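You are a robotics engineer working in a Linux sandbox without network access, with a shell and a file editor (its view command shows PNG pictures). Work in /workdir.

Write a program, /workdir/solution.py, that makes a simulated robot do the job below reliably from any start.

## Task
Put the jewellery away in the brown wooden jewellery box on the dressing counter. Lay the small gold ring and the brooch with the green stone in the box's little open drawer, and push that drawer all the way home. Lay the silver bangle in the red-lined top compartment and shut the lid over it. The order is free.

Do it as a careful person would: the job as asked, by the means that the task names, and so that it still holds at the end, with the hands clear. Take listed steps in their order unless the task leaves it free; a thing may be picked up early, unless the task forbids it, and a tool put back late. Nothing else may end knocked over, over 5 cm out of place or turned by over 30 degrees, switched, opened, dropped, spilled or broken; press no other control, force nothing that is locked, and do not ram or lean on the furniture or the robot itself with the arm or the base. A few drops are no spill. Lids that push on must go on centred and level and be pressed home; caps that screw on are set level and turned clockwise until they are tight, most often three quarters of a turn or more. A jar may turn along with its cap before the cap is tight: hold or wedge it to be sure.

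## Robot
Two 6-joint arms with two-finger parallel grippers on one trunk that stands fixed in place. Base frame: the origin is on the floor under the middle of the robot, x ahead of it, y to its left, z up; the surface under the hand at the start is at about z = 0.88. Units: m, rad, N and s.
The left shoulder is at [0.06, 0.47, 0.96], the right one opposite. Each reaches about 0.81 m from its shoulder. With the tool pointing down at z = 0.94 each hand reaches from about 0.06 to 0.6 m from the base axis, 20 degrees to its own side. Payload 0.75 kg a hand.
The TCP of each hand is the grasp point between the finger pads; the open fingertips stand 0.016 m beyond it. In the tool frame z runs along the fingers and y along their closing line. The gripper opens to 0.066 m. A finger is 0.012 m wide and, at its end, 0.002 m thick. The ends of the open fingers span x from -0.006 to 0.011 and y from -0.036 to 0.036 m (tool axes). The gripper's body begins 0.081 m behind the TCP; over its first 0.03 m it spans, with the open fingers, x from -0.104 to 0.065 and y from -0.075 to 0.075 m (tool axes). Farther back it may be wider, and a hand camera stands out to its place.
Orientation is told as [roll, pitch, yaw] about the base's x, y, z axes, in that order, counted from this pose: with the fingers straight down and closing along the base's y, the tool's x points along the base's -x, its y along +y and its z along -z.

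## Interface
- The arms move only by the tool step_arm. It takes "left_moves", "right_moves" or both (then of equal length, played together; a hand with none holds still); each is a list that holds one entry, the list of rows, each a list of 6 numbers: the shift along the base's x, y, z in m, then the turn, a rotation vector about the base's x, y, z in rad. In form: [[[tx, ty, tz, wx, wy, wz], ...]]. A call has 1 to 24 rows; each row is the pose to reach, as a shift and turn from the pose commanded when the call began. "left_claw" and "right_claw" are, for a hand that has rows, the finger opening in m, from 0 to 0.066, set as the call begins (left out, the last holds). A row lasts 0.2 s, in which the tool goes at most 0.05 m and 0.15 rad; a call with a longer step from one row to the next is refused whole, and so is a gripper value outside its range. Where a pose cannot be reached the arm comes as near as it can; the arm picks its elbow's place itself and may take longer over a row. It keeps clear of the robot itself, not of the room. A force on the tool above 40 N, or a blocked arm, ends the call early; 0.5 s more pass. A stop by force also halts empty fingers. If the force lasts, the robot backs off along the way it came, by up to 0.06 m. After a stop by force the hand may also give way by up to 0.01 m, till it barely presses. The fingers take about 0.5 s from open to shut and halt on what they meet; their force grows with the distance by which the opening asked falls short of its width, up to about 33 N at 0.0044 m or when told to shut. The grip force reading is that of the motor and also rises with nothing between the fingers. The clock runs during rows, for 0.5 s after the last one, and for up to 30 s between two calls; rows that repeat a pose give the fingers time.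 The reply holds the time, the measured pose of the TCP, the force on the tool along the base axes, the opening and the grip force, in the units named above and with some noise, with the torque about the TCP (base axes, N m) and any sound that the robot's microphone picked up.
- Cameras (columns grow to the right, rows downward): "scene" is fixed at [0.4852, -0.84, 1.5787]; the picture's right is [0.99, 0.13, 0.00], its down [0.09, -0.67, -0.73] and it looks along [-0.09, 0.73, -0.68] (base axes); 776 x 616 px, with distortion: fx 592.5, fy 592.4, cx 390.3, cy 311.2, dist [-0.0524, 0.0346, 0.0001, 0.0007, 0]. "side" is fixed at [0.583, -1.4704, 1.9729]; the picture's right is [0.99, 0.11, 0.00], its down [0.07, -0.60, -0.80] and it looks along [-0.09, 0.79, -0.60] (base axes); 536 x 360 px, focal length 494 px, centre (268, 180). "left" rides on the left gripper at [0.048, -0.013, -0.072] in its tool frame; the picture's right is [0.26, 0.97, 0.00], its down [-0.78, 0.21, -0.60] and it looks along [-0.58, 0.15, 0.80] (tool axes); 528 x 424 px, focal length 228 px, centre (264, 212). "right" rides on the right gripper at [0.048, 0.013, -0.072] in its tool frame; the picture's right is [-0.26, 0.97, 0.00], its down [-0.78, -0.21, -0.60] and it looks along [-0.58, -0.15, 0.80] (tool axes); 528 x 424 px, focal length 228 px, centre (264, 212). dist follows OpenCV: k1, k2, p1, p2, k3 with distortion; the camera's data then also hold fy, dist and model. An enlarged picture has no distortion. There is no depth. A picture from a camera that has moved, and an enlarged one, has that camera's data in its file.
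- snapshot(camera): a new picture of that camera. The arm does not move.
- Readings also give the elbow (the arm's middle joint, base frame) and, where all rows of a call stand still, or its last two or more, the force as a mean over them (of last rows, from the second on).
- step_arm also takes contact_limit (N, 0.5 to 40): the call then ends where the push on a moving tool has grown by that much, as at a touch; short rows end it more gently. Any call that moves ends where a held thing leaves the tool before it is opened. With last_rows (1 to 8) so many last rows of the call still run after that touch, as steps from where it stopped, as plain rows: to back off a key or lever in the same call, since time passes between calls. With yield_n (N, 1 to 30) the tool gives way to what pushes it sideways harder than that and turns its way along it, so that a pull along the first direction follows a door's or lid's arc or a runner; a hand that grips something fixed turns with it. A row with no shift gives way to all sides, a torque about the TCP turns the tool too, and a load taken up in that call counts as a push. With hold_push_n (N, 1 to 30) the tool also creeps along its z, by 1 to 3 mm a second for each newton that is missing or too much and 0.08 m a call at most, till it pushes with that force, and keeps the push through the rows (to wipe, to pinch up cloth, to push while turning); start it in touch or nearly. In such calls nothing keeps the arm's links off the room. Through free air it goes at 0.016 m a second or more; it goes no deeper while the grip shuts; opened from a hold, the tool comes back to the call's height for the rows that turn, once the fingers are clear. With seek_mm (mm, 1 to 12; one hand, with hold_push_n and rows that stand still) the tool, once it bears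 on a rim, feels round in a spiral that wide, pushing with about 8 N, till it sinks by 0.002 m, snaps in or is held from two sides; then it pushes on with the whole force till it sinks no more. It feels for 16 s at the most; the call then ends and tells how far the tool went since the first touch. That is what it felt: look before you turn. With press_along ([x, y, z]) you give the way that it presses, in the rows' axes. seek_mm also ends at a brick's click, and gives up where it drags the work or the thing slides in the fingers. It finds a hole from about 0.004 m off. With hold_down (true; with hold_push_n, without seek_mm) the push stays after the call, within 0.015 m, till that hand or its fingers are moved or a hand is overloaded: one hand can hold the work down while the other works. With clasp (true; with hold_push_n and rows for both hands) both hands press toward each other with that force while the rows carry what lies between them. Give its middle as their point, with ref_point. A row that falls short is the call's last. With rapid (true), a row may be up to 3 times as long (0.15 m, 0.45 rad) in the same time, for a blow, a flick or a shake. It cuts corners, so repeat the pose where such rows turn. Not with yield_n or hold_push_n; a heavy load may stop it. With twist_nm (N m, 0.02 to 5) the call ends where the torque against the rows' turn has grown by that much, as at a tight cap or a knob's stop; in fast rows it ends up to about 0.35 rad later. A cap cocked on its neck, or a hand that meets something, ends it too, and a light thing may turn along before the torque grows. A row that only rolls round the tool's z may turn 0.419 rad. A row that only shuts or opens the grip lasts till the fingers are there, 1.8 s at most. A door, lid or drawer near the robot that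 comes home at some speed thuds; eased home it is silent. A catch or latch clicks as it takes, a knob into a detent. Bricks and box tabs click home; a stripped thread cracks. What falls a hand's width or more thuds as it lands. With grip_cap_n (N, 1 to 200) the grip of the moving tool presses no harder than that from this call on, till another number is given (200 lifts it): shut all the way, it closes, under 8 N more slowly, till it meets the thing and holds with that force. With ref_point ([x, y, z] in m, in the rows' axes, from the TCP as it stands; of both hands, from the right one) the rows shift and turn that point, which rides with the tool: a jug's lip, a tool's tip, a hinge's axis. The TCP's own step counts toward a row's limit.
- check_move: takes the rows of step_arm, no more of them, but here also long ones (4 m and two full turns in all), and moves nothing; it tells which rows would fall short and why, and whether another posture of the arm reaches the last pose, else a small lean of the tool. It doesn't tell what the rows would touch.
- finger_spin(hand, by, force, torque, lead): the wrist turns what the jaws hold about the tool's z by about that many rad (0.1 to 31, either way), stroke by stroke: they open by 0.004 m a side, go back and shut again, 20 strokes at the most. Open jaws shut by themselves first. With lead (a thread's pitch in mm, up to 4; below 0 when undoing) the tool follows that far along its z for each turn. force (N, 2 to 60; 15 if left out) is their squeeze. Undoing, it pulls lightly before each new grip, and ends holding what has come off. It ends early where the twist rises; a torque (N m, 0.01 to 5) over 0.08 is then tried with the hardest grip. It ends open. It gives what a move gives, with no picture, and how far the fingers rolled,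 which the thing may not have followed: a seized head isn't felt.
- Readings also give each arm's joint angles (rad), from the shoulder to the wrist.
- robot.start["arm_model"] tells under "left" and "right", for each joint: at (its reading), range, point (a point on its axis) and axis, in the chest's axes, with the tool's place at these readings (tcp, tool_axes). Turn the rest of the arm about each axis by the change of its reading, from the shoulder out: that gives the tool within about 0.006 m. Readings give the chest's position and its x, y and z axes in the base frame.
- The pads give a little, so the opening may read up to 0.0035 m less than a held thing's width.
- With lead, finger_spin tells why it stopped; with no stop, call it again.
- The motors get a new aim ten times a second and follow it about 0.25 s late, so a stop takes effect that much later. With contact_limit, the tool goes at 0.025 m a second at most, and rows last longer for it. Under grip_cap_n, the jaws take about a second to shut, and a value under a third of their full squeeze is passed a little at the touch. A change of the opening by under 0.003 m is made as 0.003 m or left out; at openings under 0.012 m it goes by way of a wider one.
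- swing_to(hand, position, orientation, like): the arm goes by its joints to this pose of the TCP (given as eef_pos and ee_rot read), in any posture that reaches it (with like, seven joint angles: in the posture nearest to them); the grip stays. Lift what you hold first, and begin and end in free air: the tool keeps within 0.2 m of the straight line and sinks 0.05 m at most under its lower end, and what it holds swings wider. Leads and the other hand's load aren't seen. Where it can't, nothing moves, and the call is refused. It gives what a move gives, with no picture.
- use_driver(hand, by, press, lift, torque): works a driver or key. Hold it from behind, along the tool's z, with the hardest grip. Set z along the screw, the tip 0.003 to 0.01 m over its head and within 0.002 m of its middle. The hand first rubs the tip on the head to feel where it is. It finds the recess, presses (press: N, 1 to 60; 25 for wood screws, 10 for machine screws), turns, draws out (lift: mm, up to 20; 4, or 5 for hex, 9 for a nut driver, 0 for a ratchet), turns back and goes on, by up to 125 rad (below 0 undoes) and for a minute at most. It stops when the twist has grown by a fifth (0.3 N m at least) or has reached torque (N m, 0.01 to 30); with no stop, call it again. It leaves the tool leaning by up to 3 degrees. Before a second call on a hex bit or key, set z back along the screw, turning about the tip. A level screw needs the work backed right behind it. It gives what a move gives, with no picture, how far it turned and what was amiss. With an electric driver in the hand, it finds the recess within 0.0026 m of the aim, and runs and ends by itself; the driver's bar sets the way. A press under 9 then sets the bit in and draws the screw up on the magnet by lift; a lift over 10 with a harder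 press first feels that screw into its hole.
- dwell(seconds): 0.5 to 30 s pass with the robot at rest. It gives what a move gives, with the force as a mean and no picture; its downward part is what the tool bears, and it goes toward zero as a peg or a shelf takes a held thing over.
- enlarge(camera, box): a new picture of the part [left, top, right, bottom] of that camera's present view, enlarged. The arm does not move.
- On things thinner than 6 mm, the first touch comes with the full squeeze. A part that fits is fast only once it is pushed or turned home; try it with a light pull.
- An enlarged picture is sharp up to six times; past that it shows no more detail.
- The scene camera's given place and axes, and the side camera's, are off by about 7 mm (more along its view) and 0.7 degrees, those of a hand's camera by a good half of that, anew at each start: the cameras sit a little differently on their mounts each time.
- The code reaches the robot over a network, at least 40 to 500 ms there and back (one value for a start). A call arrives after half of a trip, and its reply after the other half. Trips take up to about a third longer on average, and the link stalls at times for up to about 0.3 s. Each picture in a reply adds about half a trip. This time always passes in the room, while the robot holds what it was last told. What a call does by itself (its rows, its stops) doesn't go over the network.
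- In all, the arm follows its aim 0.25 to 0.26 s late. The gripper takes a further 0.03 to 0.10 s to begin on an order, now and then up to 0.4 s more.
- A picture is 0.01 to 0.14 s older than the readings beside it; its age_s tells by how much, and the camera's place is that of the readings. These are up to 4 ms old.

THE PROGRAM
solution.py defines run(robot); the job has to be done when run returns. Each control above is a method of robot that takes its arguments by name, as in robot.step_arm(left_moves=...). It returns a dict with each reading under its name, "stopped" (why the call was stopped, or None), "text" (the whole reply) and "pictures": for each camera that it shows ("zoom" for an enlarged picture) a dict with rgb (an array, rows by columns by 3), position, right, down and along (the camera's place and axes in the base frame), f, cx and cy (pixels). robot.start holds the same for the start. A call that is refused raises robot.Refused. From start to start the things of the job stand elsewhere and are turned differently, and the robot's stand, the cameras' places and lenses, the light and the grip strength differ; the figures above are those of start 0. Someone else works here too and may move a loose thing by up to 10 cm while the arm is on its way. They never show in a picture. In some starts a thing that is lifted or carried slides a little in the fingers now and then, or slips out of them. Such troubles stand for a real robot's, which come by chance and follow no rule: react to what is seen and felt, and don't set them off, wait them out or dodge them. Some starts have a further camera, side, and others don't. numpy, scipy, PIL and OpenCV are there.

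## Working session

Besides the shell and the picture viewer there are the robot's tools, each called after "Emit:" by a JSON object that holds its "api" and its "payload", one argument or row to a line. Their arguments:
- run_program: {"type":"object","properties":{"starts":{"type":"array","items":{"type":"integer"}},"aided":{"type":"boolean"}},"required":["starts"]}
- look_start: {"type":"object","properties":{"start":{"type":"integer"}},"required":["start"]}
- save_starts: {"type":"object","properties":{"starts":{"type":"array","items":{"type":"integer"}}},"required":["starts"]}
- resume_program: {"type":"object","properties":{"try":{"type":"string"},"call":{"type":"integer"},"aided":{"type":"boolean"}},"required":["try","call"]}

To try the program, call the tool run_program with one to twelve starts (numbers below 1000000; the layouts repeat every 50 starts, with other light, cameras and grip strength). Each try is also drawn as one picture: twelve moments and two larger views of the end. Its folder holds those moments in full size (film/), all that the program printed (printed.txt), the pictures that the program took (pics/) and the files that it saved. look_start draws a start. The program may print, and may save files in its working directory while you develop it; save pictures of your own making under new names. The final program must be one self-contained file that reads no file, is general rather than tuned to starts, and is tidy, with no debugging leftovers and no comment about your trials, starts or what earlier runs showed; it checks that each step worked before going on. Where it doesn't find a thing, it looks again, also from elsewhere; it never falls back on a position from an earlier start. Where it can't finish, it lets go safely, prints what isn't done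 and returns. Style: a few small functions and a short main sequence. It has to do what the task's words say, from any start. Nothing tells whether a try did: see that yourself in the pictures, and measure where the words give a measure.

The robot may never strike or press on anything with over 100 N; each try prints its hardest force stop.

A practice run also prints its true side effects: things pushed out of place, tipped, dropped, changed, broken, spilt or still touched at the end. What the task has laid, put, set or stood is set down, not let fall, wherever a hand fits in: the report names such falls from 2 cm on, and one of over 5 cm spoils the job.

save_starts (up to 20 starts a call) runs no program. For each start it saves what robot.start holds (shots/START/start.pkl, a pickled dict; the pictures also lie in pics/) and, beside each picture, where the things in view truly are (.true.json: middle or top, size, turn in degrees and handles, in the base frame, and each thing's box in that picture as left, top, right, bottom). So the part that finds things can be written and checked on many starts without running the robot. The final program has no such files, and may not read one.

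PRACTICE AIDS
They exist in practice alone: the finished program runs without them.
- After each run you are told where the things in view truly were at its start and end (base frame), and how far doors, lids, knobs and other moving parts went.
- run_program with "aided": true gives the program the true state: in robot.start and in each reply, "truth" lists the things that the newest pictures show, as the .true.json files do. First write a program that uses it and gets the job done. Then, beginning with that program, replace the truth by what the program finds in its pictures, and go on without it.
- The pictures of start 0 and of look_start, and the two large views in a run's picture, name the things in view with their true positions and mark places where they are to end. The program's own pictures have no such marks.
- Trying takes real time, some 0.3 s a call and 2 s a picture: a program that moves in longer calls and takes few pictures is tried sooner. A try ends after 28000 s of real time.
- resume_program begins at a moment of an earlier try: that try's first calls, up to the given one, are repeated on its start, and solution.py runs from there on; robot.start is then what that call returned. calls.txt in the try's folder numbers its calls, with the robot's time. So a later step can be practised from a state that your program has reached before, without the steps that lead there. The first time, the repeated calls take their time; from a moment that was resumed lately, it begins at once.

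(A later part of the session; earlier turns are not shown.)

```bash
cd /workdir; cat src/10_head.py src/20_pictures.py src/30_box.py
```

```text
"""Put the jewellery away: ring and brooch into the drawer, bangle into the top, both shut.

The fixed camera finds the box, the pieces and the clutter. Each hand then learns where it truly is
by fitting a model of the box to its own camera's pictures. Hand poses and paths are chosen by a
search for reach and clearance. A piece goes to the left hand by way of the counter where the right
one cannot reach into the box.

Poses are (p, R): the point between the fingertips and the tool's axes. The box's own frame has its
origin on the counter under its middle, x toward its front and z up.
"""
from contextlib import suppress
from copy import copy
from dataclasses import astuple, dataclass, replace
from functools import partial

import cv2
import numpy as np
from scipy import ndimage, signal
from scipy.spatial.transform import Rotation

COUNTER = 0.88
UP = np.array([0.0, 0.0, 1.0])


class Trouble(Exception):
    """A step did not work; the main sequence looks afresh and tries again."""


def turn(vector):
    """Rotation matrices of rotation vectors."""
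    vector = np.asarray(vector, float)
    return Rotation.from_rotvec(vector.reshape(-1, 3)).as_matrix().reshape(vector.shape + (3,))


def about(axis, angle):
    """Rotation matrices about the x (0), y (1) or z (2) axis."""
    return turn(np.multiply.outer(angle, np.eye(3)[axis]))


def norm(vector):
    return np.linalg.norm(vector, axis=-1)


def grid(*axes):
    """All combinations of the values, one to a row."""
    return np.stack(np.meshgrid(*axes, indexing="ij"), -1).reshape(-1, len(axes))


def circle(count):
    """Level unit vectors all round."""
    return about(2, np.arange(count) * 2 * np.pi / count)[:, :, 0]


# ---------------------------------------------------------------- pictures

@dataclass
class View:
    """A picture with its pinhole camera. Its layers are log brightness, log red/green, log green/blue."""
    layers: np.ndarray
    p: np.ndarray
    R: np.ndarray
    f: float
    centre: np.ndarray
    clear: np.ndarray

    def project(self, points):
        local = (points - self.p) @ self.R
        return self.centre + self.f * local[..., :2] / np.maximum(local[..., 2:], 1e-3)

    def rays(self, pixels):
        flat = (pixels - self.centre) / self.f
        return np.concatenate([flat, np.ones_like(flat[..., :1])], -1) @ self.R.T

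    def sample(self, image, pixels, outside=0.0):
        """Values of an image at an array of pixels (rows, columns, 2)."""
        at = np.clip(pixels - 0.5, -9, 9999).astype(np.float32)
        return cv2.remap(image, at, None, cv2.INTER_LINEAR, borderValue=outside)

    def frame(self, middle, radius):
        """The part of the picture that shows a level circle: left, top, right, bottom."""
        pixels = self.project(middle + radius * circle(8))
        return np.clip(np.r_[pixels.min(0), pixels.max(0)], 0, self.clear.shape[::-1] * 2).astype(int).tolist()

    def from_above(self, low, size, step):
        """The level plane through the corner low, indexed [x, y]: its layers and where it is seen."""
        cells = np.stack(np.meshgrid(*[np.arange(0, s, step) for s in size], [0.0], indexing="ij"), -1)
        pixels = self.project(low + cells[:, :, 0])
        shrink = self.f * step / norm(low + [size[0] / 2, size[1] / 2, 0] - self.p)
        layers = cv2.GaussianBlur(self.layers, (0, 0), max(0.35 * shrink, 0.3))
        return self.sample(layers, pixels), self.sample(self.clear, pixels) > 0.99


def whiteness(rgb):
    """The colour cast of a picture, from its bright parts that are not burnt out."""
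    pixels = rgb[::3, ::3].reshape(-1, 3).astype(np.float32)
    pixels = pixels[(pixels.min(1) > 0.7 * pixels.max(1)) & (pixels.min(1) > 110) & (pixels.max(1) < 250)]
    return np.median(pixels / pixels.mean(1, keepdims=True), 0) if len(pixels) > 100 else np.ones(3, np.float32)


def make_view(picture, white=None):
    rgb, f, cx, cy = (picture[key] for key in ("rgb", "f", "cx", "cy"))
    if picture.get("dist") is not None:
        given, wanted = (np.array([[f, 0, cx - 0.5], [0, fy, cy - 0.5], [0, 0, 1]]) for fy in (picture["fy"], f))
        rgb = cv2.undistort(rgb, given, np.array(picture["dist"]), None, wanted)
    white = whiteness(rgb) if white is None else white
    colour = cv2.GaussianBlur(rgb.astype(np.float32), (0, 0), 0.6) / white + 8
    logs = np.log(colour)
    layers = np.dstack([np.log(colour.mean(2)), logs[..., 0] - logs[..., 1], logs[..., 1] - logs[..., 2]])
    axes = Rotation.from_matrix(np.array([picture[key] for key in ("right", "down", "along")]).T).as_matrix()
    return View(layers, np.array(picture["position"], float), axes, f, np.array([cx, cy]),
                np.ones(rgb.shape[:2], np.float32))


def ramp(value, low, high):
    """0 at low, 1 at high."""
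    return np.clip((value - low) / (high - low), 0, 1)


def strongest_steps(strength, offsets, reach):
    """For each row of edge strengths along a line: the place and height of its best peak near the middle."""
    rows = np.arange(len(strength))
    peak = np.clip((strength * np.exp(-0.5 * (offsets / reach) ** 2)).argmax(1), 1, len(offsets) - 2)
    before, top, after = (strength[rows, peak + k] for k in (-1, 0, 1))
    part = np.clip(0.5 * (before - after) / np.minimum(before - 2 * top + after, -1e-9), -0.5, 0.5)
    return offsets[peak] + part * (offsets[1] - offsets[0]), top


def refine(state, spread, aim, find_edges, reaches):
    """Adjust a state so that model points fall on the edges found for them, as a Kalman update.

    aim(state, points) gives their pixels; find_edges(state, reach) gives the points, the edges' pixels
    and normals, and how many were looked for. Returns the state, its spread and the share that fit.
    """
    prior, firmness, count = state, np.linalg.inv(spread), len(state)
    for reach in reaches:
        points, pixels, normals, sought = find_edges(state, reach)
        if len(points) < 15:
            return prior, spread, 0.0
        noise = max(reach / 4, 0.8)
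        for _ in range(3):
            miss = ((pixels - aim(state, points)) * normals).sum(1)
            slopes = np.array([(aim(state + 1e-5 * e, points) - aim(state, points)) for e in np.eye(count)])
            slopes = (slopes * normals).sum(2).T / 1e-5
            change = np.zeros(count)
            for width in (4, 2, 1, 1, 1):
                weights = 1 / (1 + ((miss - slopes @ change) / (width * noise)) ** 2) ** 2 / (4 * noise) ** 2
                total = firmness + slopes.T @ (slopes * weights[:, None])
                change = np.linalg.solve(total, slopes.T @ (weights * miss) + firmness @ (prior - state))
            state = state + change
    return state, np.linalg.inv(total), (np.abs(miss - slopes @ change) < 1.5).sum() / sought


# ---------------------------------------------------------------- the box

WOOD, LINING = 1, 2
HINGE = np.array([-0.048, 0.0, 0.069])
DRAWER_FLOOR, DRAWER_RIM, TOP_FLOOR, LID_TOP, FRONT = 0.011, 0.032, 0.039, 0.0775, 0.0485
DRAWER_OUT, KNOB, LID_UP = 0.06, 0.015, np.radians(85)
KNOB_END = np.array([FRONT + KNOB, 0, 0.02])
NARROWING = (20, 14, 9, 6, 4, 3)


@dataclass
class Box:
    """Where the box stands, how far its drawer is out and how far its lid is up."""
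    x: float
    y: float
    yaw: float
    drawer: float = DRAWER_OUT
    lid: float = LID_UP

    @property
    def axes(self):
        return about(2, self.yaw)

    @property
    def covered(self):
        return self.lid < 0.1

    @property
    def state(self):
        return np.array(astuple(self))

    def within_stops(self):
        return replace(self, drawer=np.clip(self.drawer, 0, DRAWER_OUT), lid=np.clip(self.lid, 0, LID_UP))

    def variants(self):
        """The box with its drawer and lid in other states."""
        return [replace(self, drawer=out, lid=lid) for out, lid in grid(np.linspace(0, DRAWER_OUT, 5), [0, LID_UP])]

    def world(self, local):
        return np.asarray(local) @ self.axes.T + [self.x, self.y, COUNTER]

    def local(self, points):
        return (points - np.array([self.x, self.y, COUNTER])) @ self.axes

    def parts(self):
        """Blocks as (middle, half size, axes, material): the two floors, the walls, the drawer, its knob, the lid."""
        def block(xs, ys, zs, material=WOOD, axes=np.eye(3), origin=0):
            low, high = np.array([xs, ys, zs]).T
            return self.world(origin + axes @ (low + high) / 2), (high - low) / 2, self.axes @ axes, material

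        deep, wide, face, tray = (-0.048, 0.048), (-0.08, 0.08), FRONT + self.drawer, (-0.072, 0.072)
        return [block((-0.042, 0.042), (-0.074, 0.074), (0.03, TOP_FLOOR), LINING),
                block((0, face), tray, (0.007, DRAWER_FLOOR)),
                block(deep, wide, (0, 0.03)),
                block((-0.048, -0.042), wide, (0, 0.068)),
                block((0.042, 0.048), wide, (0.03, 0.068)),
                block(deep, (-0.08, -0.074), (0, 0.068)),
                block(deep, (0.074, 0.08), (0, 0.068)),
                block((face - 0.004, face), tray, (0.007, DRAWER_RIM)),
                block((0, face), (-0.072, -0.068), (0.007, DRAWER_RIM)),
                block((0, face), (0.068, 0.072), (0.007, DRAWER_RIM)),
                block((face, face + KNOB), (-0.004, 0.004), (0.016, 0.024)),
                block((0.0025, 0.1015), (-0.0795, 0.0795), (0.0005, 0.0085), WOOD, about(1, -self.lid), HINGE)]

    def cast(self, origin, rays):
        """Depth and material (0 for none) of what each ray meets first."""
        depth, materials = np.full(len(rays), np.inf), np.zeros(len(rays), int)
        for middle, half, axes, material in self.parts():
            start, pace = (origin - middle) @ axes, 1 / (rays @ axes + 1e-12)
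            a, b = (-half - start) * pace, (half - start) * pace
            enter, leave = np.minimum(a, b).max(1), np.maximum(a, b).min(1)
            hit = (enter < leave) & (enter > 0) & (enter < depth)
            depth[hit], materials[hit] = enter[hit], material
        return depth, materials

    def height_under(self, middle, radius):
        """The height over the counter of the topmost surface under a level circle."""
        origins = np.r_[middle[:2], COUNTER + 0.085] + radius * circle(32)
        return max(0.085 - self.cast(origins, np.tile(-UP, (32, 1)))[0].min(), 0.0)

    def distance(self, points):
        """Signed distance of points from the box. Where pieces may lie, it is taken to be somewhat lower."""
        blocks = self.parts()[2:]
        if self.covered:
            blocks[-1] = self.world([0.0028, 0, 0.035]), np.array([0.0508, 0.08, 0.035]), self.axes, WOOD
        flat, best = points.reshape(-1, 3), np.full(points.size // 3, np.inf)
        near = norm(flat - self.world([0.02, 0, 0.06])) < 0.25
        close = flat[near].astype(np.float32)
        for middle, half, axes, _ in blocks:
            x, y, z = (np.abs((close - np.float32(middle)) @ np.float32(axes)) - np.float32(half)).T
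            outside = np.sqrt(np.maximum(x, 0) ** 2 + np.maximum(y, 0) ** 2 + np.maximum(z, 0) ** 2)
            best[near] = np.minimum(best[near], outside + np.minimum(np.maximum(np.maximum(x, y), z), 0))
        return np.minimum(best, 0.1).reshape(points.shape[:-1])

    def outline(self, view):
        """Points where wood borders on something else in a view: the points, outward normals, parts."""
        points, ways, owners = [], [], []
        for number, (middle, half, axes, _) in enumerate(self.parts()):
            for k in np.flatnonzero(half > 0.0035):
                ends = [[-h, h] for h in half]
                ends[k] = np.linspace(-half[k], half[k], max(int(half[k] / 0.0015), 7))[1:-1]
                points.append(middle + grid(*ends) @ axes.T)
                ways.append(np.tile(axes[:, k], (len(points[-1]), 1)))
                owners.append(np.full(len(points[-1]), number))
        points, ways, owners = (np.concatenate(a) for a in (points, ways, owners))
        pixels, depth = view.project(points), (points - view.p) @ view.R[:, 2]
        normals = (view.project(points + 1e-4 * ways) - pixels)[:, ::-1] * [1, -1]
        normals /= norm(normals)[:, None] + 1e-12
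        (near_a, a), (near_b, b) = (self.cast(view.p, view.rays(pixels + s * normals)) for s in (0.03, -0.03))
        keep = ((a == WOOD) != (b == WOOD)) & (np.abs(np.minimum(near_a, near_b) - depth) < 0.001)
        return points[keep], (normals * np.where(a == WOOD, -1, 1)[:, None])[keep], owners[keep]


def wood_and_lining(view):
    _, red, yellow = np.moveaxis(view.layers, 2, 0)
    lining = ramp(red - 1.5 * yellow, 0.2, 0.45) * ramp(view.layers[..., 0], 4.9, 4.7)
    return ramp(yellow, 0.08, 0.3) * ramp(red, 0.05, 0.18) * (1 - lining), lining


def box_edges(view, box, wood, reach):
    """Search across the box's outline for the wood's edge: points, their parts, pixels, normals, number sought."""
    points, normals, owners = box.outline(view)
    if not len(points):
        return points, owners, normals, normals, 1
    offsets = np.arange(-reach - 2, reach + 2.1, 0.5)
    pixels = view.project(points)
    lines = pixels[:, None] + offsets[:, None] * normals[:, None]
    clear = view.sample(view.clear, lines) > 0.99
    strength = -ndimage.gaussian_filter1d(view.sample(wood, lines), 2, order=1, axis=1)
    if reach < 7:
        slope = ndimage.gaussian_filter1d(view.sample(np.exp(view.layers[..., 0]), lines), 1.5, order=1, axis=1)
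        strength = np.where(ndimage.maximum_filter1d(strength, 5, axis=1) > 0.02, strength + np.abs(slope) / 60, 0)
    shift, height = strongest_steps(strength * clear, offsets, reach)
    sought = clear[:, len(offsets) // 2]
    good = sought & (height > 0.035)
    return points[good], owners[good], (pixels + shift[:, None] * normals)[good], normals[good], max(sought.sum(), 1)


def match_box(view, box, wood, lining, reach):
    """Slide the box's picture over a view by up to reach pixels: the best score and that shift."""
    corners = view.project(np.array([m + (grid(*[[-1, 1]] * 3) * h) @ a.T for m, h, a, _ in box.parts()]))
    limit = np.array(wood.shape[::-1])
    low, high = np.clip(corners.min((0, 1)), -20, limit), np.clip(corners.max((0, 1)), 0, limit + 20)
    step = max((high - low).max() / 45, 1.0)
    count = int(reach / step) + 1
    xs, ys = (np.arange(low[k] - (count + 4) * step, high[k] + (count + 4) * step, step) for k in (0, 1))
    pixels = np.dstack(np.meshgrid(xs, ys))
    inner = pixels[count:-count, count:-count]
    material = box.cast(view.p, view.rays(inner.reshape(-1, 2)))[1].reshape(inner.shape[:2])
    rim = ndimage.binary_dilation(material > 0, iterations=3) & (material == 0)
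    score = 0
    for image, kind in ((wood, WOOD), (lining, LINING)):
        seen = view.sample(cv2.GaussianBlur((image - 0.3) * view.clear, (0, 0), step / 2), pixels)
        pattern = np.where(material == kind, 1.0, np.where((material > 0) | rim, -0.5, 0.0))
        score = score + cv2.matchTemplate(seen, pattern.astype(np.float32), cv2.TM_CCORR)
    row, column = np.unravel_index(score.argmax(), score.shape)
    return score.max() / max((material > 0).sum(), 1), (np.array([column, row]) - count) * step


def overlap(box, view):
    """How well the box's wood and lining agree with the colours in a view, 0 to 1."""
    left, top, right, bottom = view.frame(box.world([0.02, 0, 0.07]), 0.15)
    pixels = np.dstack(np.meshgrid(np.linspace(left, right, 80), np.linspace(top, bottom, 80)))
    material = box.cast(view.p, view.rays(pixels.reshape(-1, 2)))[1].reshape(80, 80)
    seen = ramp(np.array([view.sample(image, pixels) for image in wood_and_lining(view)]), 0.05, 0.3)
    due, clear = np.array([material == WOOD, material == LINING]), view.sample(view.clear, pixels)
    return (np.minimum(seen, due) * clear).sum() / max((np.maximum(seen, due) * clear).sum(), 1)


def slide(view, box, shift):
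    """The box moved over the counter so that its picture shifts by so many pixels."""
    middle = box.world([0, 0, 0.05])
    ray = view.rays(view.project(middle) + shift)
    x, y, _ = view.p + ray * (middle[2] - view.p[2]) / ray[2]
    return replace(box, x=x, y=y)


def search_box(view, like, swing):
    """The rough pose of the box anywhere in a view: turned by up to swing against like, with its drawer and lid."""
    wood, lining = wood_and_lining(view)
    low, step = np.array([0.12, -0.6, COUNTER + 0.05]), 0.005
    above = replace(view, layers=np.dstack([wood, lining, wood]).astype(np.float32)).from_above(low, (0.5, 1.2), step)[0]
    heat = cv2.GaussianBlur(above[..., 0] + 3 * above[..., 1], (0, 0), 8)
    peaks = np.argwhere((heat == ndimage.maximum_filter(heat, 21)) & (heat > 0.5 * heat.max()))
    best = (-1, like)
    for cell in sorted(peaks, key=lambda c: -heat[tuple(c)])[:3]:
        x, y = low[:2] + cell * step
        for yaw in like.yaw + np.linspace(-swing, swing, 2 * int(swing / 0.2) + 1):
            box = replace(like, x=x, y=y, yaw=yaw)
            score, shift = match_box(view, box, wood, lining, 0.07 * view.f / norm(box.world(0 * UP) - view.p))
            if score > best[0]:
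                best = (score, slide(view, box, shift))
    return best[1]


def fit_outline(unpack, state, spread, reaches):
    """Fit a state, of which unpack makes a box and a view, to the box's outline in that view.

    The longest reaches slide the box's whole picture. Returns what refine does; wrong colours lessen the share.
    """
    wood, lining = wood_and_lining(unpack(state)[1])

    def find_edges(state, reach):
        box, view = unpack(state)
        if reach > 30:
            points, _, owners = box.outline(view)
            pixels = view.project(points) + match_box(view, box, wood, lining, reach)[1]
            edges = pixels, np.eye(2)[np.arange(len(points)) % 2], len(points)
        else:
            points, owners, *edges = box_edges(view, box, wood, reach)
        middles, _, axes, _ = map(np.array, zip(*box.parts()))
        return np.c_[np.einsum("ni,nij->nj", points - middles[owners], axes[owners]), owners], *edges

    def aim(state, points):
        box, view = unpack(state)
        middles, _, axes, _ = map(np.array, zip(*box.parts()))
        owners = points[:, 3].astype(int)
        return view.project(middles[owners] + np.einsum("nij,nj->ni", axes[owners], points[:, :3]))

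    state, spread, share = refine(state, spread, aim, find_edges, reaches)
    return state, spread, share * ramp(overlap(*unpack(state)), 0.1, 0.55)


def fit_box(view, box):
    """Fit the box to a fixed camera's view, which may be a little off itself. Also gives the share that fits."""
    anchor = box.world([0, 0, 0.05])

    def unpack(state):
        swing = turn(state[5:8])
        return Box(*state[:5]), replace(view, R=swing @ view.R, p=anchor + (1 + state[8]) * swing @ (view.p - anchor))

    spread = np.diag(np.array([0.02, 0.02, 0.2, 0.002, 0.02, 0.008, 0.008, 1e-4, 0.008]) ** 2)
    state, _, share = fit_outline(unpack, np.r_[box.state, 0, 0, 0, 0], spread, NARROWING)
    return Box(*state[:5]).within_stops(), share


def drawer_by_knob(view, box):
    """How far a drawer that is nearly home stands out, as told by the end of its brass knob."""
    outs = np.arange(-0.006, 0.016, 0.00025)
    spots = box.world(KNOB_END + grid(outs, np.linspace(-0.0025, 0.0025, 4), [0])).reshape(len(outs), -1, 3)
    light, red, yellow = np.moveaxis(view.sample(view.layers, view.project(spots)), 2, 0)
    brass = (np.exp(light) * (red + yellow)).mean(1)
    end = outs[ndimage.gaussian_filter1d(brass, 3, order=1, mode="nearest").argmin()]
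    ahead, *others = box.local(view.p) - KNOB_END
    return end - 0.004 * abs(ahead) / norm(others)
```

```bash
cd /workdir; cat src/40_pieces.py src/60_room.py src/70_plan.py
```

```text
# ---------------------------------------------------------------- the pieces

@dataclass(frozen=True)
class Kind:
    """A piece's sizes: outer radius, half height, width where it is gripped, grip point's way from the middle."""
    name: str
    radius: float
    half: float
    width: float
    offset: float

    def fits(self, opening):
        """Whether the shut fingers may have this piece between them."""
        return 0.8 * self.width - 0.002 < opening < self.width + 0.003


RING = Kind("ring", 0.0125, 0.003, 0.025, 0.0)
BROOCH = Kind("brooch", 0.0175, 0.003, 0.035, 0.0)
BANGLE = Kind("bangle", 0.0365, 0.0045, 0.009, 0.032)
# A circle on each piece, by radius and height; how many mm beside it a picture has edges and has none; how surely that tells its size.
RIMS = {RING: (0.0093, 0.003, [-3, 3], [-4.2, 4.2], 0.015),
        BROOCH: (0.0172, 0.0055, [0, 0], [-1.3, 1.3], 0.015),
        BANGLE: (0.0302, 0.0045, [-3, -1, 1, 3], [-5.6, -4.8, 4.8, 5.6], 0.045)}


def likeness(kind, layers, seen, step):
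    """For each cell of a view from above, 0 to 1: how much it looks like the middle of that piece.

    A piece is told by edges that run round it at its radii, given here in mm, and by its colours.
    """
    layers = cv2.GaussianBlur(layers * np.float32([0.5, 1, 1]), (0, 0), 0.0006 / step)
    seen = ndimage.binary_erosion(seen, iterations=2).astype(np.float32)
    along, across = np.gradient(layers, step * 1000, axis=(0, 1))
    power = (along ** 2 + across ** 2).sum(2)
    grain = ((along + 1j * across) ** 2).sum(2) / (power + 0.02 ** 2)
    light, red, yellow, busy = *np.moveaxis(layers, 2, 0), np.log(np.sqrt(power) + 0.015)
    count = int((kind.radius + 0.008) / step)
    ticks = np.arange(-count, count + 1) * step * 1000
    offsets = ticks[:, None] + 1j * ticks

    def mean(image, inner, outer, twist=0):
        band = ramp(np.minimum(np.abs(offsets) - inner, outer - np.abs(offsets)), -0.5, 0.5)
        total = signal.fftconvolve(image * seen, band * np.exp(-1j * twist * np.angle(offsets)), "same").real
        return total / np.maximum(signal.fftconvolve(seen, band, "same"), band.sum() / 2.5)

    def roundness(*radii):
        return (mean(grain, *radii, 2) + 2 * mean(grain ** 2 / (np.abs(grain) + 1e-6), *radii, 4)) / 3

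    if kind is RING:
        gold = mean(yellow, 7, 12)
        marks = [ramp(0.7 * roundness(10.5, 13) + 0.3 * roundness(5, 7.5), 0.12, 0.5),
                 ramp(gold, 0.1, 0.22),
                 ramp(gold - mean(yellow, 14.5, 18), -0.15, 0.15),
                 ramp(gold - mean(yellow, 0, 4), -0.3, -0.05),
                 ramp(mean(red, 7, 12) - mean(red, 0, 4), 0.55, 0.3),
                 ramp(mean(busy, 6, 13) - mean(busy, 15.5, 20), 0.2, 0.9)]
    elif kind is BROOCH:
        copper, stone, around = mean(red, 9, 16), mean(red, 0, 4.5), mean(busy, 20.5, 25)
        dark = ramp(mean(light, 20.5, 25) - mean(light, 0, 14), 0.5, 0.8)
        face = (ramp(copper - stone, 0.05, 0.25) * ramp(stone, 0.25, 0.1) * ramp(mean(yellow, 0, 4.5), 0, 0.12)
                * ramp(mean(busy, 8, 18) - around, 0.2, 0.7))
        back = (ramp(mean(red, 0, 14), 0.1, 0.22) * np.maximum(ramp(mean(yellow, 0, 14), 0.12, 0.25), dark)
                * ramp(mean(busy, 15.5, 18.5) - np.maximum(around, mean(busy, 5, 13) - 0.3), 0.2, 0.7))
        marks = [ramp(roundness(16, 18.5), 0.1, 0.45), ramp(copper, 0.03, 0.15), np.maximum(face, 0.8 * back)]
    else:
        marks = [ramp(np.minimum(roundness(27.5, 31), roundness(33, 36)), 0.15, 0.65),
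                 ramp(np.abs(mean(red, 29, 35)) + np.abs(mean(yellow, 29, 35)), 0.8, 0.55),
                 ramp(norm(np.dstack([mean(c, 12, 25) - mean(c, 39, 44) for c in (light, red, yellow)])), 1.2, 0.3) / 2 + 0.5]
    return np.prod(marks, 0)


def spot_piece(view, kind, middle, reach, step=0.001):
    """The likeliest places of a piece within reach (x, y) of a point, at its height: [(score, place), ...]."""
    half = np.asarray(reach) + kind.radius + np.array([0.006, 0.006])
    low = middle - np.r_[half, 0]
    score = cv2.GaussianBlur(likeness(kind, *view.from_above(low, 2 * half, step), step), (0, 0), 0.0008 / step)
    found = []
    for cell in np.argwhere((score == ndimage.maximum_filter(score, int(0.03 / step))) & (score > 0.05)):
        near = tuple(slice(max(c - int(0.005 / step), 0), c + int(0.005 / step) + 1) for c in cell)
        exact = ndimage.center_of_mass(np.maximum(score[near] - 0.75 * score[tuple(cell)], 0))
        found.append((float(score[tuple(cell)]), low + step * np.r_[exact[0] + near[0].start, exact[1] + near[1].start, 0]))
    return sorted(found, key=lambda pair: -pair[0])


def range_piece(view, kind, place):
    """Where a piece that is seen toward a place rests, as told by its apparent size, and the doubt of that."""
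    radius, height, sharp, calm, doubt = RIMS[kind]
    middle, ways = place + kind.half * UP, circle(32)
    scale = 0.001 * view.f / norm(middle - view.p)
    layers = cv2.GaussianBlur(view.layers * np.float32([0.5, 1, 1]), (0, 0), max(0.25 * scale, 0.5))
    busy = np.log(np.sqrt((np.stack(np.gradient(layers, axis=(0, 1))) ** 2).sum((0, 3))) + np.float32(0.06 / scale))
    aside = np.cross(np.cross(UP, ways), view.p - middle - radius * ways)
    points = radius * ways + 0.001 * np.reshape(sharp + calm, (-1, 1, 1)) * aside / norm(aside)[:, None]
    axes = np.array([(middle - view.p) / norm(middle - view.p), *view.R.T[:2]])
    for count, step in ((9, 0.003), (4, 0.001)):
        trials = middle + step * grid(range(-count, count + 1), *[np.linspace(-1.4, 1.4, 11)] * 2) @ axes
        pixels = view.project(trials[:, None] + points.reshape(-1, 3))
        edges, clear = (view.sample(image, pixels).reshape(len(trials), 2, -1, len(ways)) for image in (busy, view.clear))
        clear = clear.min((1, 2)) > 0.99
        middle = trials[(((edges[:, 0] - edges[:, 1]).sum(1) * clear).sum(1) / np.maximum(clear.sum(1), 10)).argmax()]
    return middle - height * UP, doubt * norm(middle - view.p)


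def spot_on_edge(view, room, kind, around):
    """Seek a piece on the bare counter by its coloured outline from above, which is oval where it leans or stands.

    Returns its middle and its axes, of which y is level and z faces away from the box; or None.
    """
    step, low, box = 0.001, np.r_[around[:2] - 0.11, COUNTER + 0.8 * kind.radius], room.box
    layers, seen = view.from_above(low, (0.22, 0.22), step)
    cells = low + step * grid(*map(range, seen.shape), [0])
    bare = ndimage.binary_erosion(seen & (box.cast(view.p, cells - view.p)[1] == 0).reshape(seen.shape), iterations=2)
    coloured = ndimage.binary_closing(bare & (layers[..., 1] + layers[..., 2] > 0.3), iterations=2)
    blobs, count = ndimage.label(ndimage.binary_opening(coloured))
    for blob in sorted((blobs == number + 1 for number in range(count)), key=lambda blob: -blob.sum()):
        points = cells[blob.ravel()]
        axes = np.linalg.eigh(np.cov(points.T))[1][:, 1:]
        least, most = (points @ axes).min(0), (points @ axes).max(0)
        width, length = most - least
        golden = layers[blob, 2].mean() > 0.15 and 0 < points[:, 0].mean() - room.front < 0.3
        if golden and abs(length / kind.width - 1) < 0.2 and width > 0.003:
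            tilt = np.arccos(np.clip((width - 0.004) / (length - 0.004), 0, 1))
            ray = axes @ (least + most) / 2 + low[2] * UP - view.p
            middle = view.p + ray * (COUNTER + max(kind.radius * np.sin(tilt), kind.half) - view.p[2]) / ray[2]
            out = max(axes[:, 0], -axes[:, 0], key=lambda way: box.distance(middle + 0.01 * way))
            return middle, about(2, np.arctan2(out[1], out[0])) @ about(1, tilt)
    return None


def snags(view, kind, place, ways):
    """For each level direction from a piece, the cost of what lies where a finger would come down."""
    step, half = 0.001, np.array([0.06, 0.06, 0.0])
    layers, seen = view.from_above(place - half + kind.half * UP, 2 * half[:2], step)
    steps = np.stack(np.gradient(cv2.GaussianBlur(layers, (0, 0), 1) * np.float32([0.5, 1, 1]), axis=(0, 1)), -1)
    busy = np.where(seen, ramp(np.sqrt((steps ** 2).sum((2, 3))), 0.015, 0.06), 0.3)
    out, aside = grid(kind.radius + np.arange(0.004, 0.0131, 0.001), np.arange(-0.007, 0.0071, 0.001)).T
    spots = half + ways[:, None] * out[:, None] + np.cross(UP, ways)[:, None] * aside[:, None]
    return 8 * ndimage.map_coordinates(busy, np.moveaxis(spots[..., :2] / step, -1, 0), order=1).mean(1)


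@dataclass
class Load:
    """A piece in the hand: its middle and its axes in the tool's axes."""
    kind: Kind
    middle: np.ndarray
    axes: np.ndarray

    def rim(self):
        return self.middle + self.kind.radius * circle(16) @ self.axes.T


# ---------------------------------------------------------------- the room

MAP_LOW, MAP_SIZE, MAP_STEP = np.array([0.1, -0.8, COUNTER]), (0.7, 1.6, 0.4), 0.007
# How high the things on the counter stand, by the distance from its front edge.
SKYLINE = np.array([[0.263, 0.0], [0.27, 0.055], [0.355, 0.06], [0.385, 0.115], [0.43, 0.125], [0.52, 0.3]])


def front_edge(view, box):
    """The x of the counter's front edge: the last marked rise in brightness before the box."""
    xs = np.arange(box.x - 0.25, box.x - 0.03, 0.003)
    pixels = view.project(grid(xs, np.arange(-0.6, 0.6, 0.01), [COUNTER]).reshape(len(xs), -1, 3))
    light = np.exp(view.sample(view.layers[..., 0], pixels, np.nan))
    rise = np.nansum(np.maximum(ndimage.gaussian_filter1d(light, 1.5, order=1, axis=0), 0), 1)
    return xs[rise > rise.max() / 2][-1] - 0.004


class Room:
    """What a hand must keep clear of: the box, the counter, the things behind its bare front strip, the other arm.

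    Those things are taken to be flat round a piece that lies in view.
    """

    def __init__(self, view, box):
        self.box, self.balls, self.front = box, [], front_edge(view, box)
        cells = MAP_LOW + grid(*[np.arange(0, s, MAP_STEP) for s in MAP_SIZE[:2]], [0.0])
        self.cells = cells.reshape(len(np.arange(0, MAP_SIZE[0], MAP_STEP)), -1, 3)
        self.height = np.interp(self.cells[..., 0] - self.front, *SKYLINE.T)
        self.flatten({})

    def flatten(self, pieces):
        for kind, place in pieces.items():
            self.height[norm(self.cells[..., :2] - place[:2]) < kind.radius + 0.035] = 0
        solid = self.height[..., None] > np.arange(0, MAP_SIZE[2], MAP_STEP)
        self.field = np.float32(ndimage.distance_transform_edt(~solid) - ndimage.distance_transform_edt(solid)) * MAP_STEP

    def clutter(self, points):
        """Signed distance of points from the things at the back."""
        return ndimage.map_coordinates(self.field, np.moveaxis((points - MAP_LOW) / MAP_STEP, -1, 0), order=1, mode="nearest")

    def gaps(self, points, radii):
        """How far balls are from touching anything. The things at the back are known less well, so their gaps count less."""
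        least = np.minimum(self.box.distance(points), points[..., 2] - COUNTER + 0.008)
        for middle, radius in self.balls:
            least = np.minimum(least, norm(points - middle) - radius)
        return np.minimum(least - radii, (self.clutter(points) - radii + 0.01) / 2)

    def exposure(self, points):
        """The cost of having a piece at points near the counter's edge."""
        return (np.maximum(self.front + 0.12 - points[..., 0], 0) / 0.04) ** 2

    def having(self, box):
        """The same room with the box in another state."""
        other = copy(self)
        other.box = box
        return other

    def shared_with(self, arm, postures):
        """The same room with an arm in it, standing in any of the postures."""
        other = copy(self)
        points, radii, margins = arm.balls(postures, arm.opening, 0.04)
        other.balls = [ball for row in points for ball in zip(row, radii + margins + 0.01)]
        return other

# ---------------------------------------------------------------- choosing poses and paths

YAWS, TILTS = np.radians(np.arange(0, 360, 15)), np.radians(np.arange(-45, 46, 7.5))
# The tool's axes by [yaw, roll, pitch]. Without roll the fingers close along a level line.
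TURNS = about(2, YAWS)[:, None, None] @ about(0, TILTS)[:, None] @ about(1, TILTS) @ DOWN
LEVEL = TURNS[:, len(TILTS) // 2, None]
# The cost of laying a piece down askew, by the tool's [roll, pitch] and the pitch at which it was taken.
ASKEW = (np.arccos(np.cos(TILTS)[:, None, None] * np.cos(TILTS[:, None] - TILTS)) / 0.24) ** 3
# Angles of the wrist's last joint, one of which a carry passes. Taking and laying cost more the farther they are from it.
SPINS = np.linspace(-2.7, 2.7, 10)
# How much wider than a piece the fingers open to take it and to let it go.
SPARE, RELEASE = 0.012, 0.007
# How far over its goal the tip arrives: on the counter and in the box.
HOVER, HIGH = 0.035, 0.055
RELAY_COST = 4
TOUCHING = 40


def cheapest(costs, what):
    """The index of the least cost, if that is bearable."""
    if not costs.min() < TOUCHING:
        raise Trouble(f"no hand can {what}")
    return np.unravel_index(costs.argmin(), costs.shape)


def strain(q):
    """The cost of a posture. It grows near the joints' ends, most of all as the elbow straightens."""
    slack = np.minimum(q - LOWEST, HIGHEST - q)
    cost = 2 * (np.maximum(1 - slack / [0.1, 0.1, 0.4, 0.8, 0.2, 0.15], 0) ** 2).sum(-1)
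    return np.where(slack.min(-1) >= 0, cost, np.inf)


def crowding(arm, room, q, opening, pitch, spares):
    """For each spare, the cost of lack of room round an arm: none with its margins and that spare, TOUCHING at a touch."""
    points, radii, margins = arm.balls(q, opening, pitch)
    gaps = room.gaps(points, radii)
    return [TOUCHING * np.maximum(1 - (gaps / (margins + spare)).min(-1), 0) ** 3 for spare in spares]


def rate(arm, room, p, R, opening, spare=0.0, rise=HIGH):
    """The cost of poses, by the arm's strain there and a little above, and by lack of room."""
    q = arm.joints(p, R)
    cost = (strain(q) + strain(arm.joints(p + rise * UP, R))) / 2
    possible = np.isfinite(cost)
    cost[possible] += crowding(arm, room, q[possible], opening, 0.007, [spare])[0]
    return cost


def resting_tip(kind, place, R, middle, askew=0.0):
    """Where the tip is when a piece, held with its middle at that point of the tool, is down on a place."""
    way = (R @ middle[..., None])[..., 0]
    fingers = 0.005 * np.abs(R[..., 2, 0]) + kind.width / 2 * np.abs(R[..., 2, 1])
    way[..., 2] = -np.maximum(kind.half + kind.radius * np.sin(askew) - way[..., 2], fingers)
    return place - way


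def grip_points(kind):
    """The ways to hold a piece: its middle in the tool's axes. A bangle may hang out to either side."""
    return np.array([[0, side * kind.offset, -0.0045] for side in ((1, -1) if kind.offset else (1,))])


def rate_holds(arm, room, kind, places, turns, spare):
    """The costs of holding a piece on places, by [place, grip point, yaw, roll, pitch, spin]."""
    p = resting_tip(kind, places[:, None, None, None, None], turns, grip_points(kind)[:, None, None, None])
    R = np.broadcast_to(turns, p.shape + (3,))
    return rate(arm, room, p, R, kind.width + spare)[..., None] + 0.3 * np.abs(arm.joints(p, R)[..., 5:] - SPINS)


def rate_taking(arm, room, kind, places):
    """The costs of taking a piece from places, by [place, grip point, yaw, pitch, spin]."""
    return rate_holds(arm, room, kind, places, LEVEL, SPARE)[:, :, :, 0] + (TILTS[:, None] / 0.5) ** 2


def rate_laying(arm, room, kind, places):
    """The least costs of laying a piece on any of the places, by [grip point, pitch at which it is taken, spin]."""
    return (rate_holds(arm, room, kind, places, TURNS, RELEASE).min((0, 2))[:, :, :, None] + ASKEW[..., None]).min((1, 2))


def homes(box, kind, laid):
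    """The places in the box where a piece may go, given those laid before."""
    if kind is BANGLE:
        return box.world(grid([0], [-0.028, -0.02, 0, 0.02, 0.028], [TOP_FLOOR]))
    across = np.linspace(-0.04, 0.04, 9) if laid.keys() - {BANGLE} else [-0.035, -0.028, 0.028, 0.035]
    places = grid(0.046 + box.drawer / 2 + np.array([0, 0.004]), across, [DRAWER_FLOOR])
    for other in laid.values():
        places = places[norm(places - other) > min(0.042, norm(places - other).max() - 0.001)]
    return box.world(places)


def is_home(box, kind, place):
    x, y, z = box.local(place)
    if kind is BANGLE:
        return abs(z - TOP_FLOOR) < 0.005 and abs(x) < 0.01 and abs(y) < 0.042
    return abs(z - DRAWER_FLOOR) < 0.005 and x < FRONT + box.drawer - kind.radius and abs(y) < 0.072 - kind.radius


def staging_places(room, arms, loose):
    """Bare spots of the counter that are near to the given arms."""
    places = grid(np.arange(room.front + 0.06, 0.6, 0.025), np.arange(-0.35, 0.36, 0.025), [COUNTER])
    space = np.min([room.clutter(places) + 0.015, room.box.distance(places + 0.02 * UP)]
                   + [norm(places - place) - 0.03 for place in loose], 0)
    far = np.max([norm(places - arm.base) for arm in arms], 0)
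    cost = np.maximum(far, 0.45) - 0.5 * np.minimum(space, 0.1) + 0.02 * room.exposure(places)
    return places[np.argsort(np.where(space > 0.055, cost, 9))[:48:2]]


def choose_grip(arms, room, kind, place, view, places, loose):
    """How to take a piece, not as in a miss, so that it can be laid on one of the places, if need be by way of the counter.

    Returns the arm, the grip point, the tool's axes, and the spot where it is to be handed on or None.
    """
    ways = LEVEL[:, 0, 0, :, 1]
    rough = snags(view, kind, place, ways) + sum(2 * (ways @ way) ** 8 for arm in arms for way in arm.misses)
    rough = np.array([np.roll(rough, len(YAWS) // 2), rough])
    rough = rough if kind.offset else rough.max(0)
    taking = np.array([rate_taking(arm, room, kind, place[None])[0] + rough[..., None, None] for arm in arms])
    laying = np.array([rate_laying(arm, room, kind, places) for arm in arms])
    spots, onward = [None], laying[None]
    if (taking.min(2) + laying).min() > taking.min() + RELAY_COST:
        stages = staging_places(room, arms, loose)
        if room.box.covered:
            stages = np.r_[stages, room.box.world(grid([0], [-0.03, 0, 0.03], [LID_TOP]))]
        there = np.array([rate_taking(arm, room, kind, stages).min(2) for arm in arms]).swapaxes(0, 1)
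        rest = (there + laying).min((1, 2, 3, 4)) + room.exposure(stages) + RELAY_COST
        spots, onward = spots + list(stages), np.r_[onward, there + rest.reshape(-1, 1, 1, 1, 1)]
    spot, which, side, yaw, pitch, _ = cheapest(taking + onward[:, :, :, None], f"take the {kind.name}")
    return arms[which], grip_points(kind)[side], LEVEL[yaw, 0, pitch], spots[spot]


def choose_laying(arm, room, places):
    """The best of the places for the piece in the hand, the tool's axes there, and how far askew it comes down."""
    load = arm.load
    askew = np.arccos(np.clip(TURNS[..., 2, :] @ load.axes[:, 2], -1, 1))
    needless = askew - askew.min()
    R, askew, needless = (values[needless < 0.6] for values in (TURNS, askew, needless))
    p = resting_tip(load.kind, places[:, None], R, load.middle, askew)
    cost = rate(arm, room, p, np.broadcast_to(R, p.shape + (3,)), load.kind.width + RELEASE) + (needless / 0.24) ** 3
    place, best = cheapest(cost + 0.3 * norm(arm.joints(p, R) - arm.q), f"lay the {load.kind.name} down")
    return places[place], R[best], askew[best]


def viewpoint(arm, room, target, distances, favourite):
    """Joint angles that show a target above the fingers, if possible from the favourite direction."""
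    R = TURNS[::2].reshape(-1, 3, 3)
    sight = R @ arm.lens_axes @ about(0, 0.33) @ UP
    distances = np.array(distances)[:, None]
    p = target - distances[..., None] * sight - R @ arm.lens
    R = np.broadcast_to(R, p.shape + (3,))
    q = arm.joints(p, R)
    cost = rate(arm, room, p, R, OPEN, 0.06, 0) + 8 * norm(sight + favourite) ** 2 + 15 * (distances - distances[0])
    return q[cheapest(cost + 0.4 * norm(q - arm.q), "look there")]


def cheapest_way(costs, start, end):
    """The cells of a lattice of costs that lead from one cell to another at the least sum."""
    steps = grid(*[[-1, 0, 1]] * 3)
    lengths, costs = 0.3 * norm(steps), np.pad(costs, 1, constant_values=np.inf)
    total, way = np.full(costs.shape, np.inf), [np.add(start, 1)]
    total[tuple(np.add(end, 1))] = 0
    for _ in range(sum(costs.shape) + 20):
        total = np.minimum(total, costs + ndimage.grey_erosion(total, structure=-lengths.reshape(3, 3, 3)))
    while total[tuple(way[-1])] > 0:
        way.append(way[-1] + steps[(total[tuple((way[-1] + steps).T)] + lengths + ~steps.any(1)).argmin()])
    return tuple(np.transpose(way) - 1)


def find_path(arm, room, goal):
    """Joint angles that lead to the goal, bent aside and up to keep clear. A load goes low and well over the counter."""
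    def crowded(q):
        tight, narrow = crowding(arm, room, q, arm.opening, 0.028, [0.003, 0.03])
        return 5 * tight + narrow

    if not arm.other.parked:
        room = room.shared_with(arm.other, arm.other.q[None])
    straight = np.linspace(arm.q, goal, 37)
    if not arm.load and crowded(straight).max() < 0.1:
        return straight[1:]
    count = int(max(norm(np.diff(arm.pose(straight)[0], axis=0)).sum() / 0.018, norm((goal - arm.q)[3:]) / 0.13, 8))
    shares = np.arange(-5, count + 6)[:, None] / count
    p = arm.pose(arm.q + shares * (goal - arm.q))[0]
    first, last = p[5], p[-6]
    p[:, 2:] = first[2] + ramp(shares, 0, 1) * (last - first)[2]
    shifts = 0.02 * grid([0], range(-8, 9), range(-4, 11)).reshape(17, 15, 3) @ about(2, np.arctan2(*(last - first)[1::-1])).T
    tips, wrists = p[:, None, None] + shifts, (arm.q + ramp(shares, 0.1, 0.8) * (goal - arm.q))[:, None, None, 3:]
    q = stiff_wristed(tips - arm.base, wrists)
    costs = crowded(q) + np.minimum(0.3 * strain(q), 5 * TOUCHING) + norm(shifts)
    if arm.load:
        costs += 20 * np.abs(tips[..., 2] - COUNTER - HOVER - 0.01) + room.exposure(tips)
    path = q[cheapest_way(costs, (5, 8, 4), (count + 5, 8, 4))]
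    for _ in range(2):
        path[1:-1] = (path[:-2] + 2 * path[1:-1] + path[2:]) / 4
    costs = crowded(path)
    if costs.max() > TOUCHING + max(costs[0], costs[-1]):
        raise Trouble(f"no clear way for the {arm.name} arm")
    return path[1:]
```

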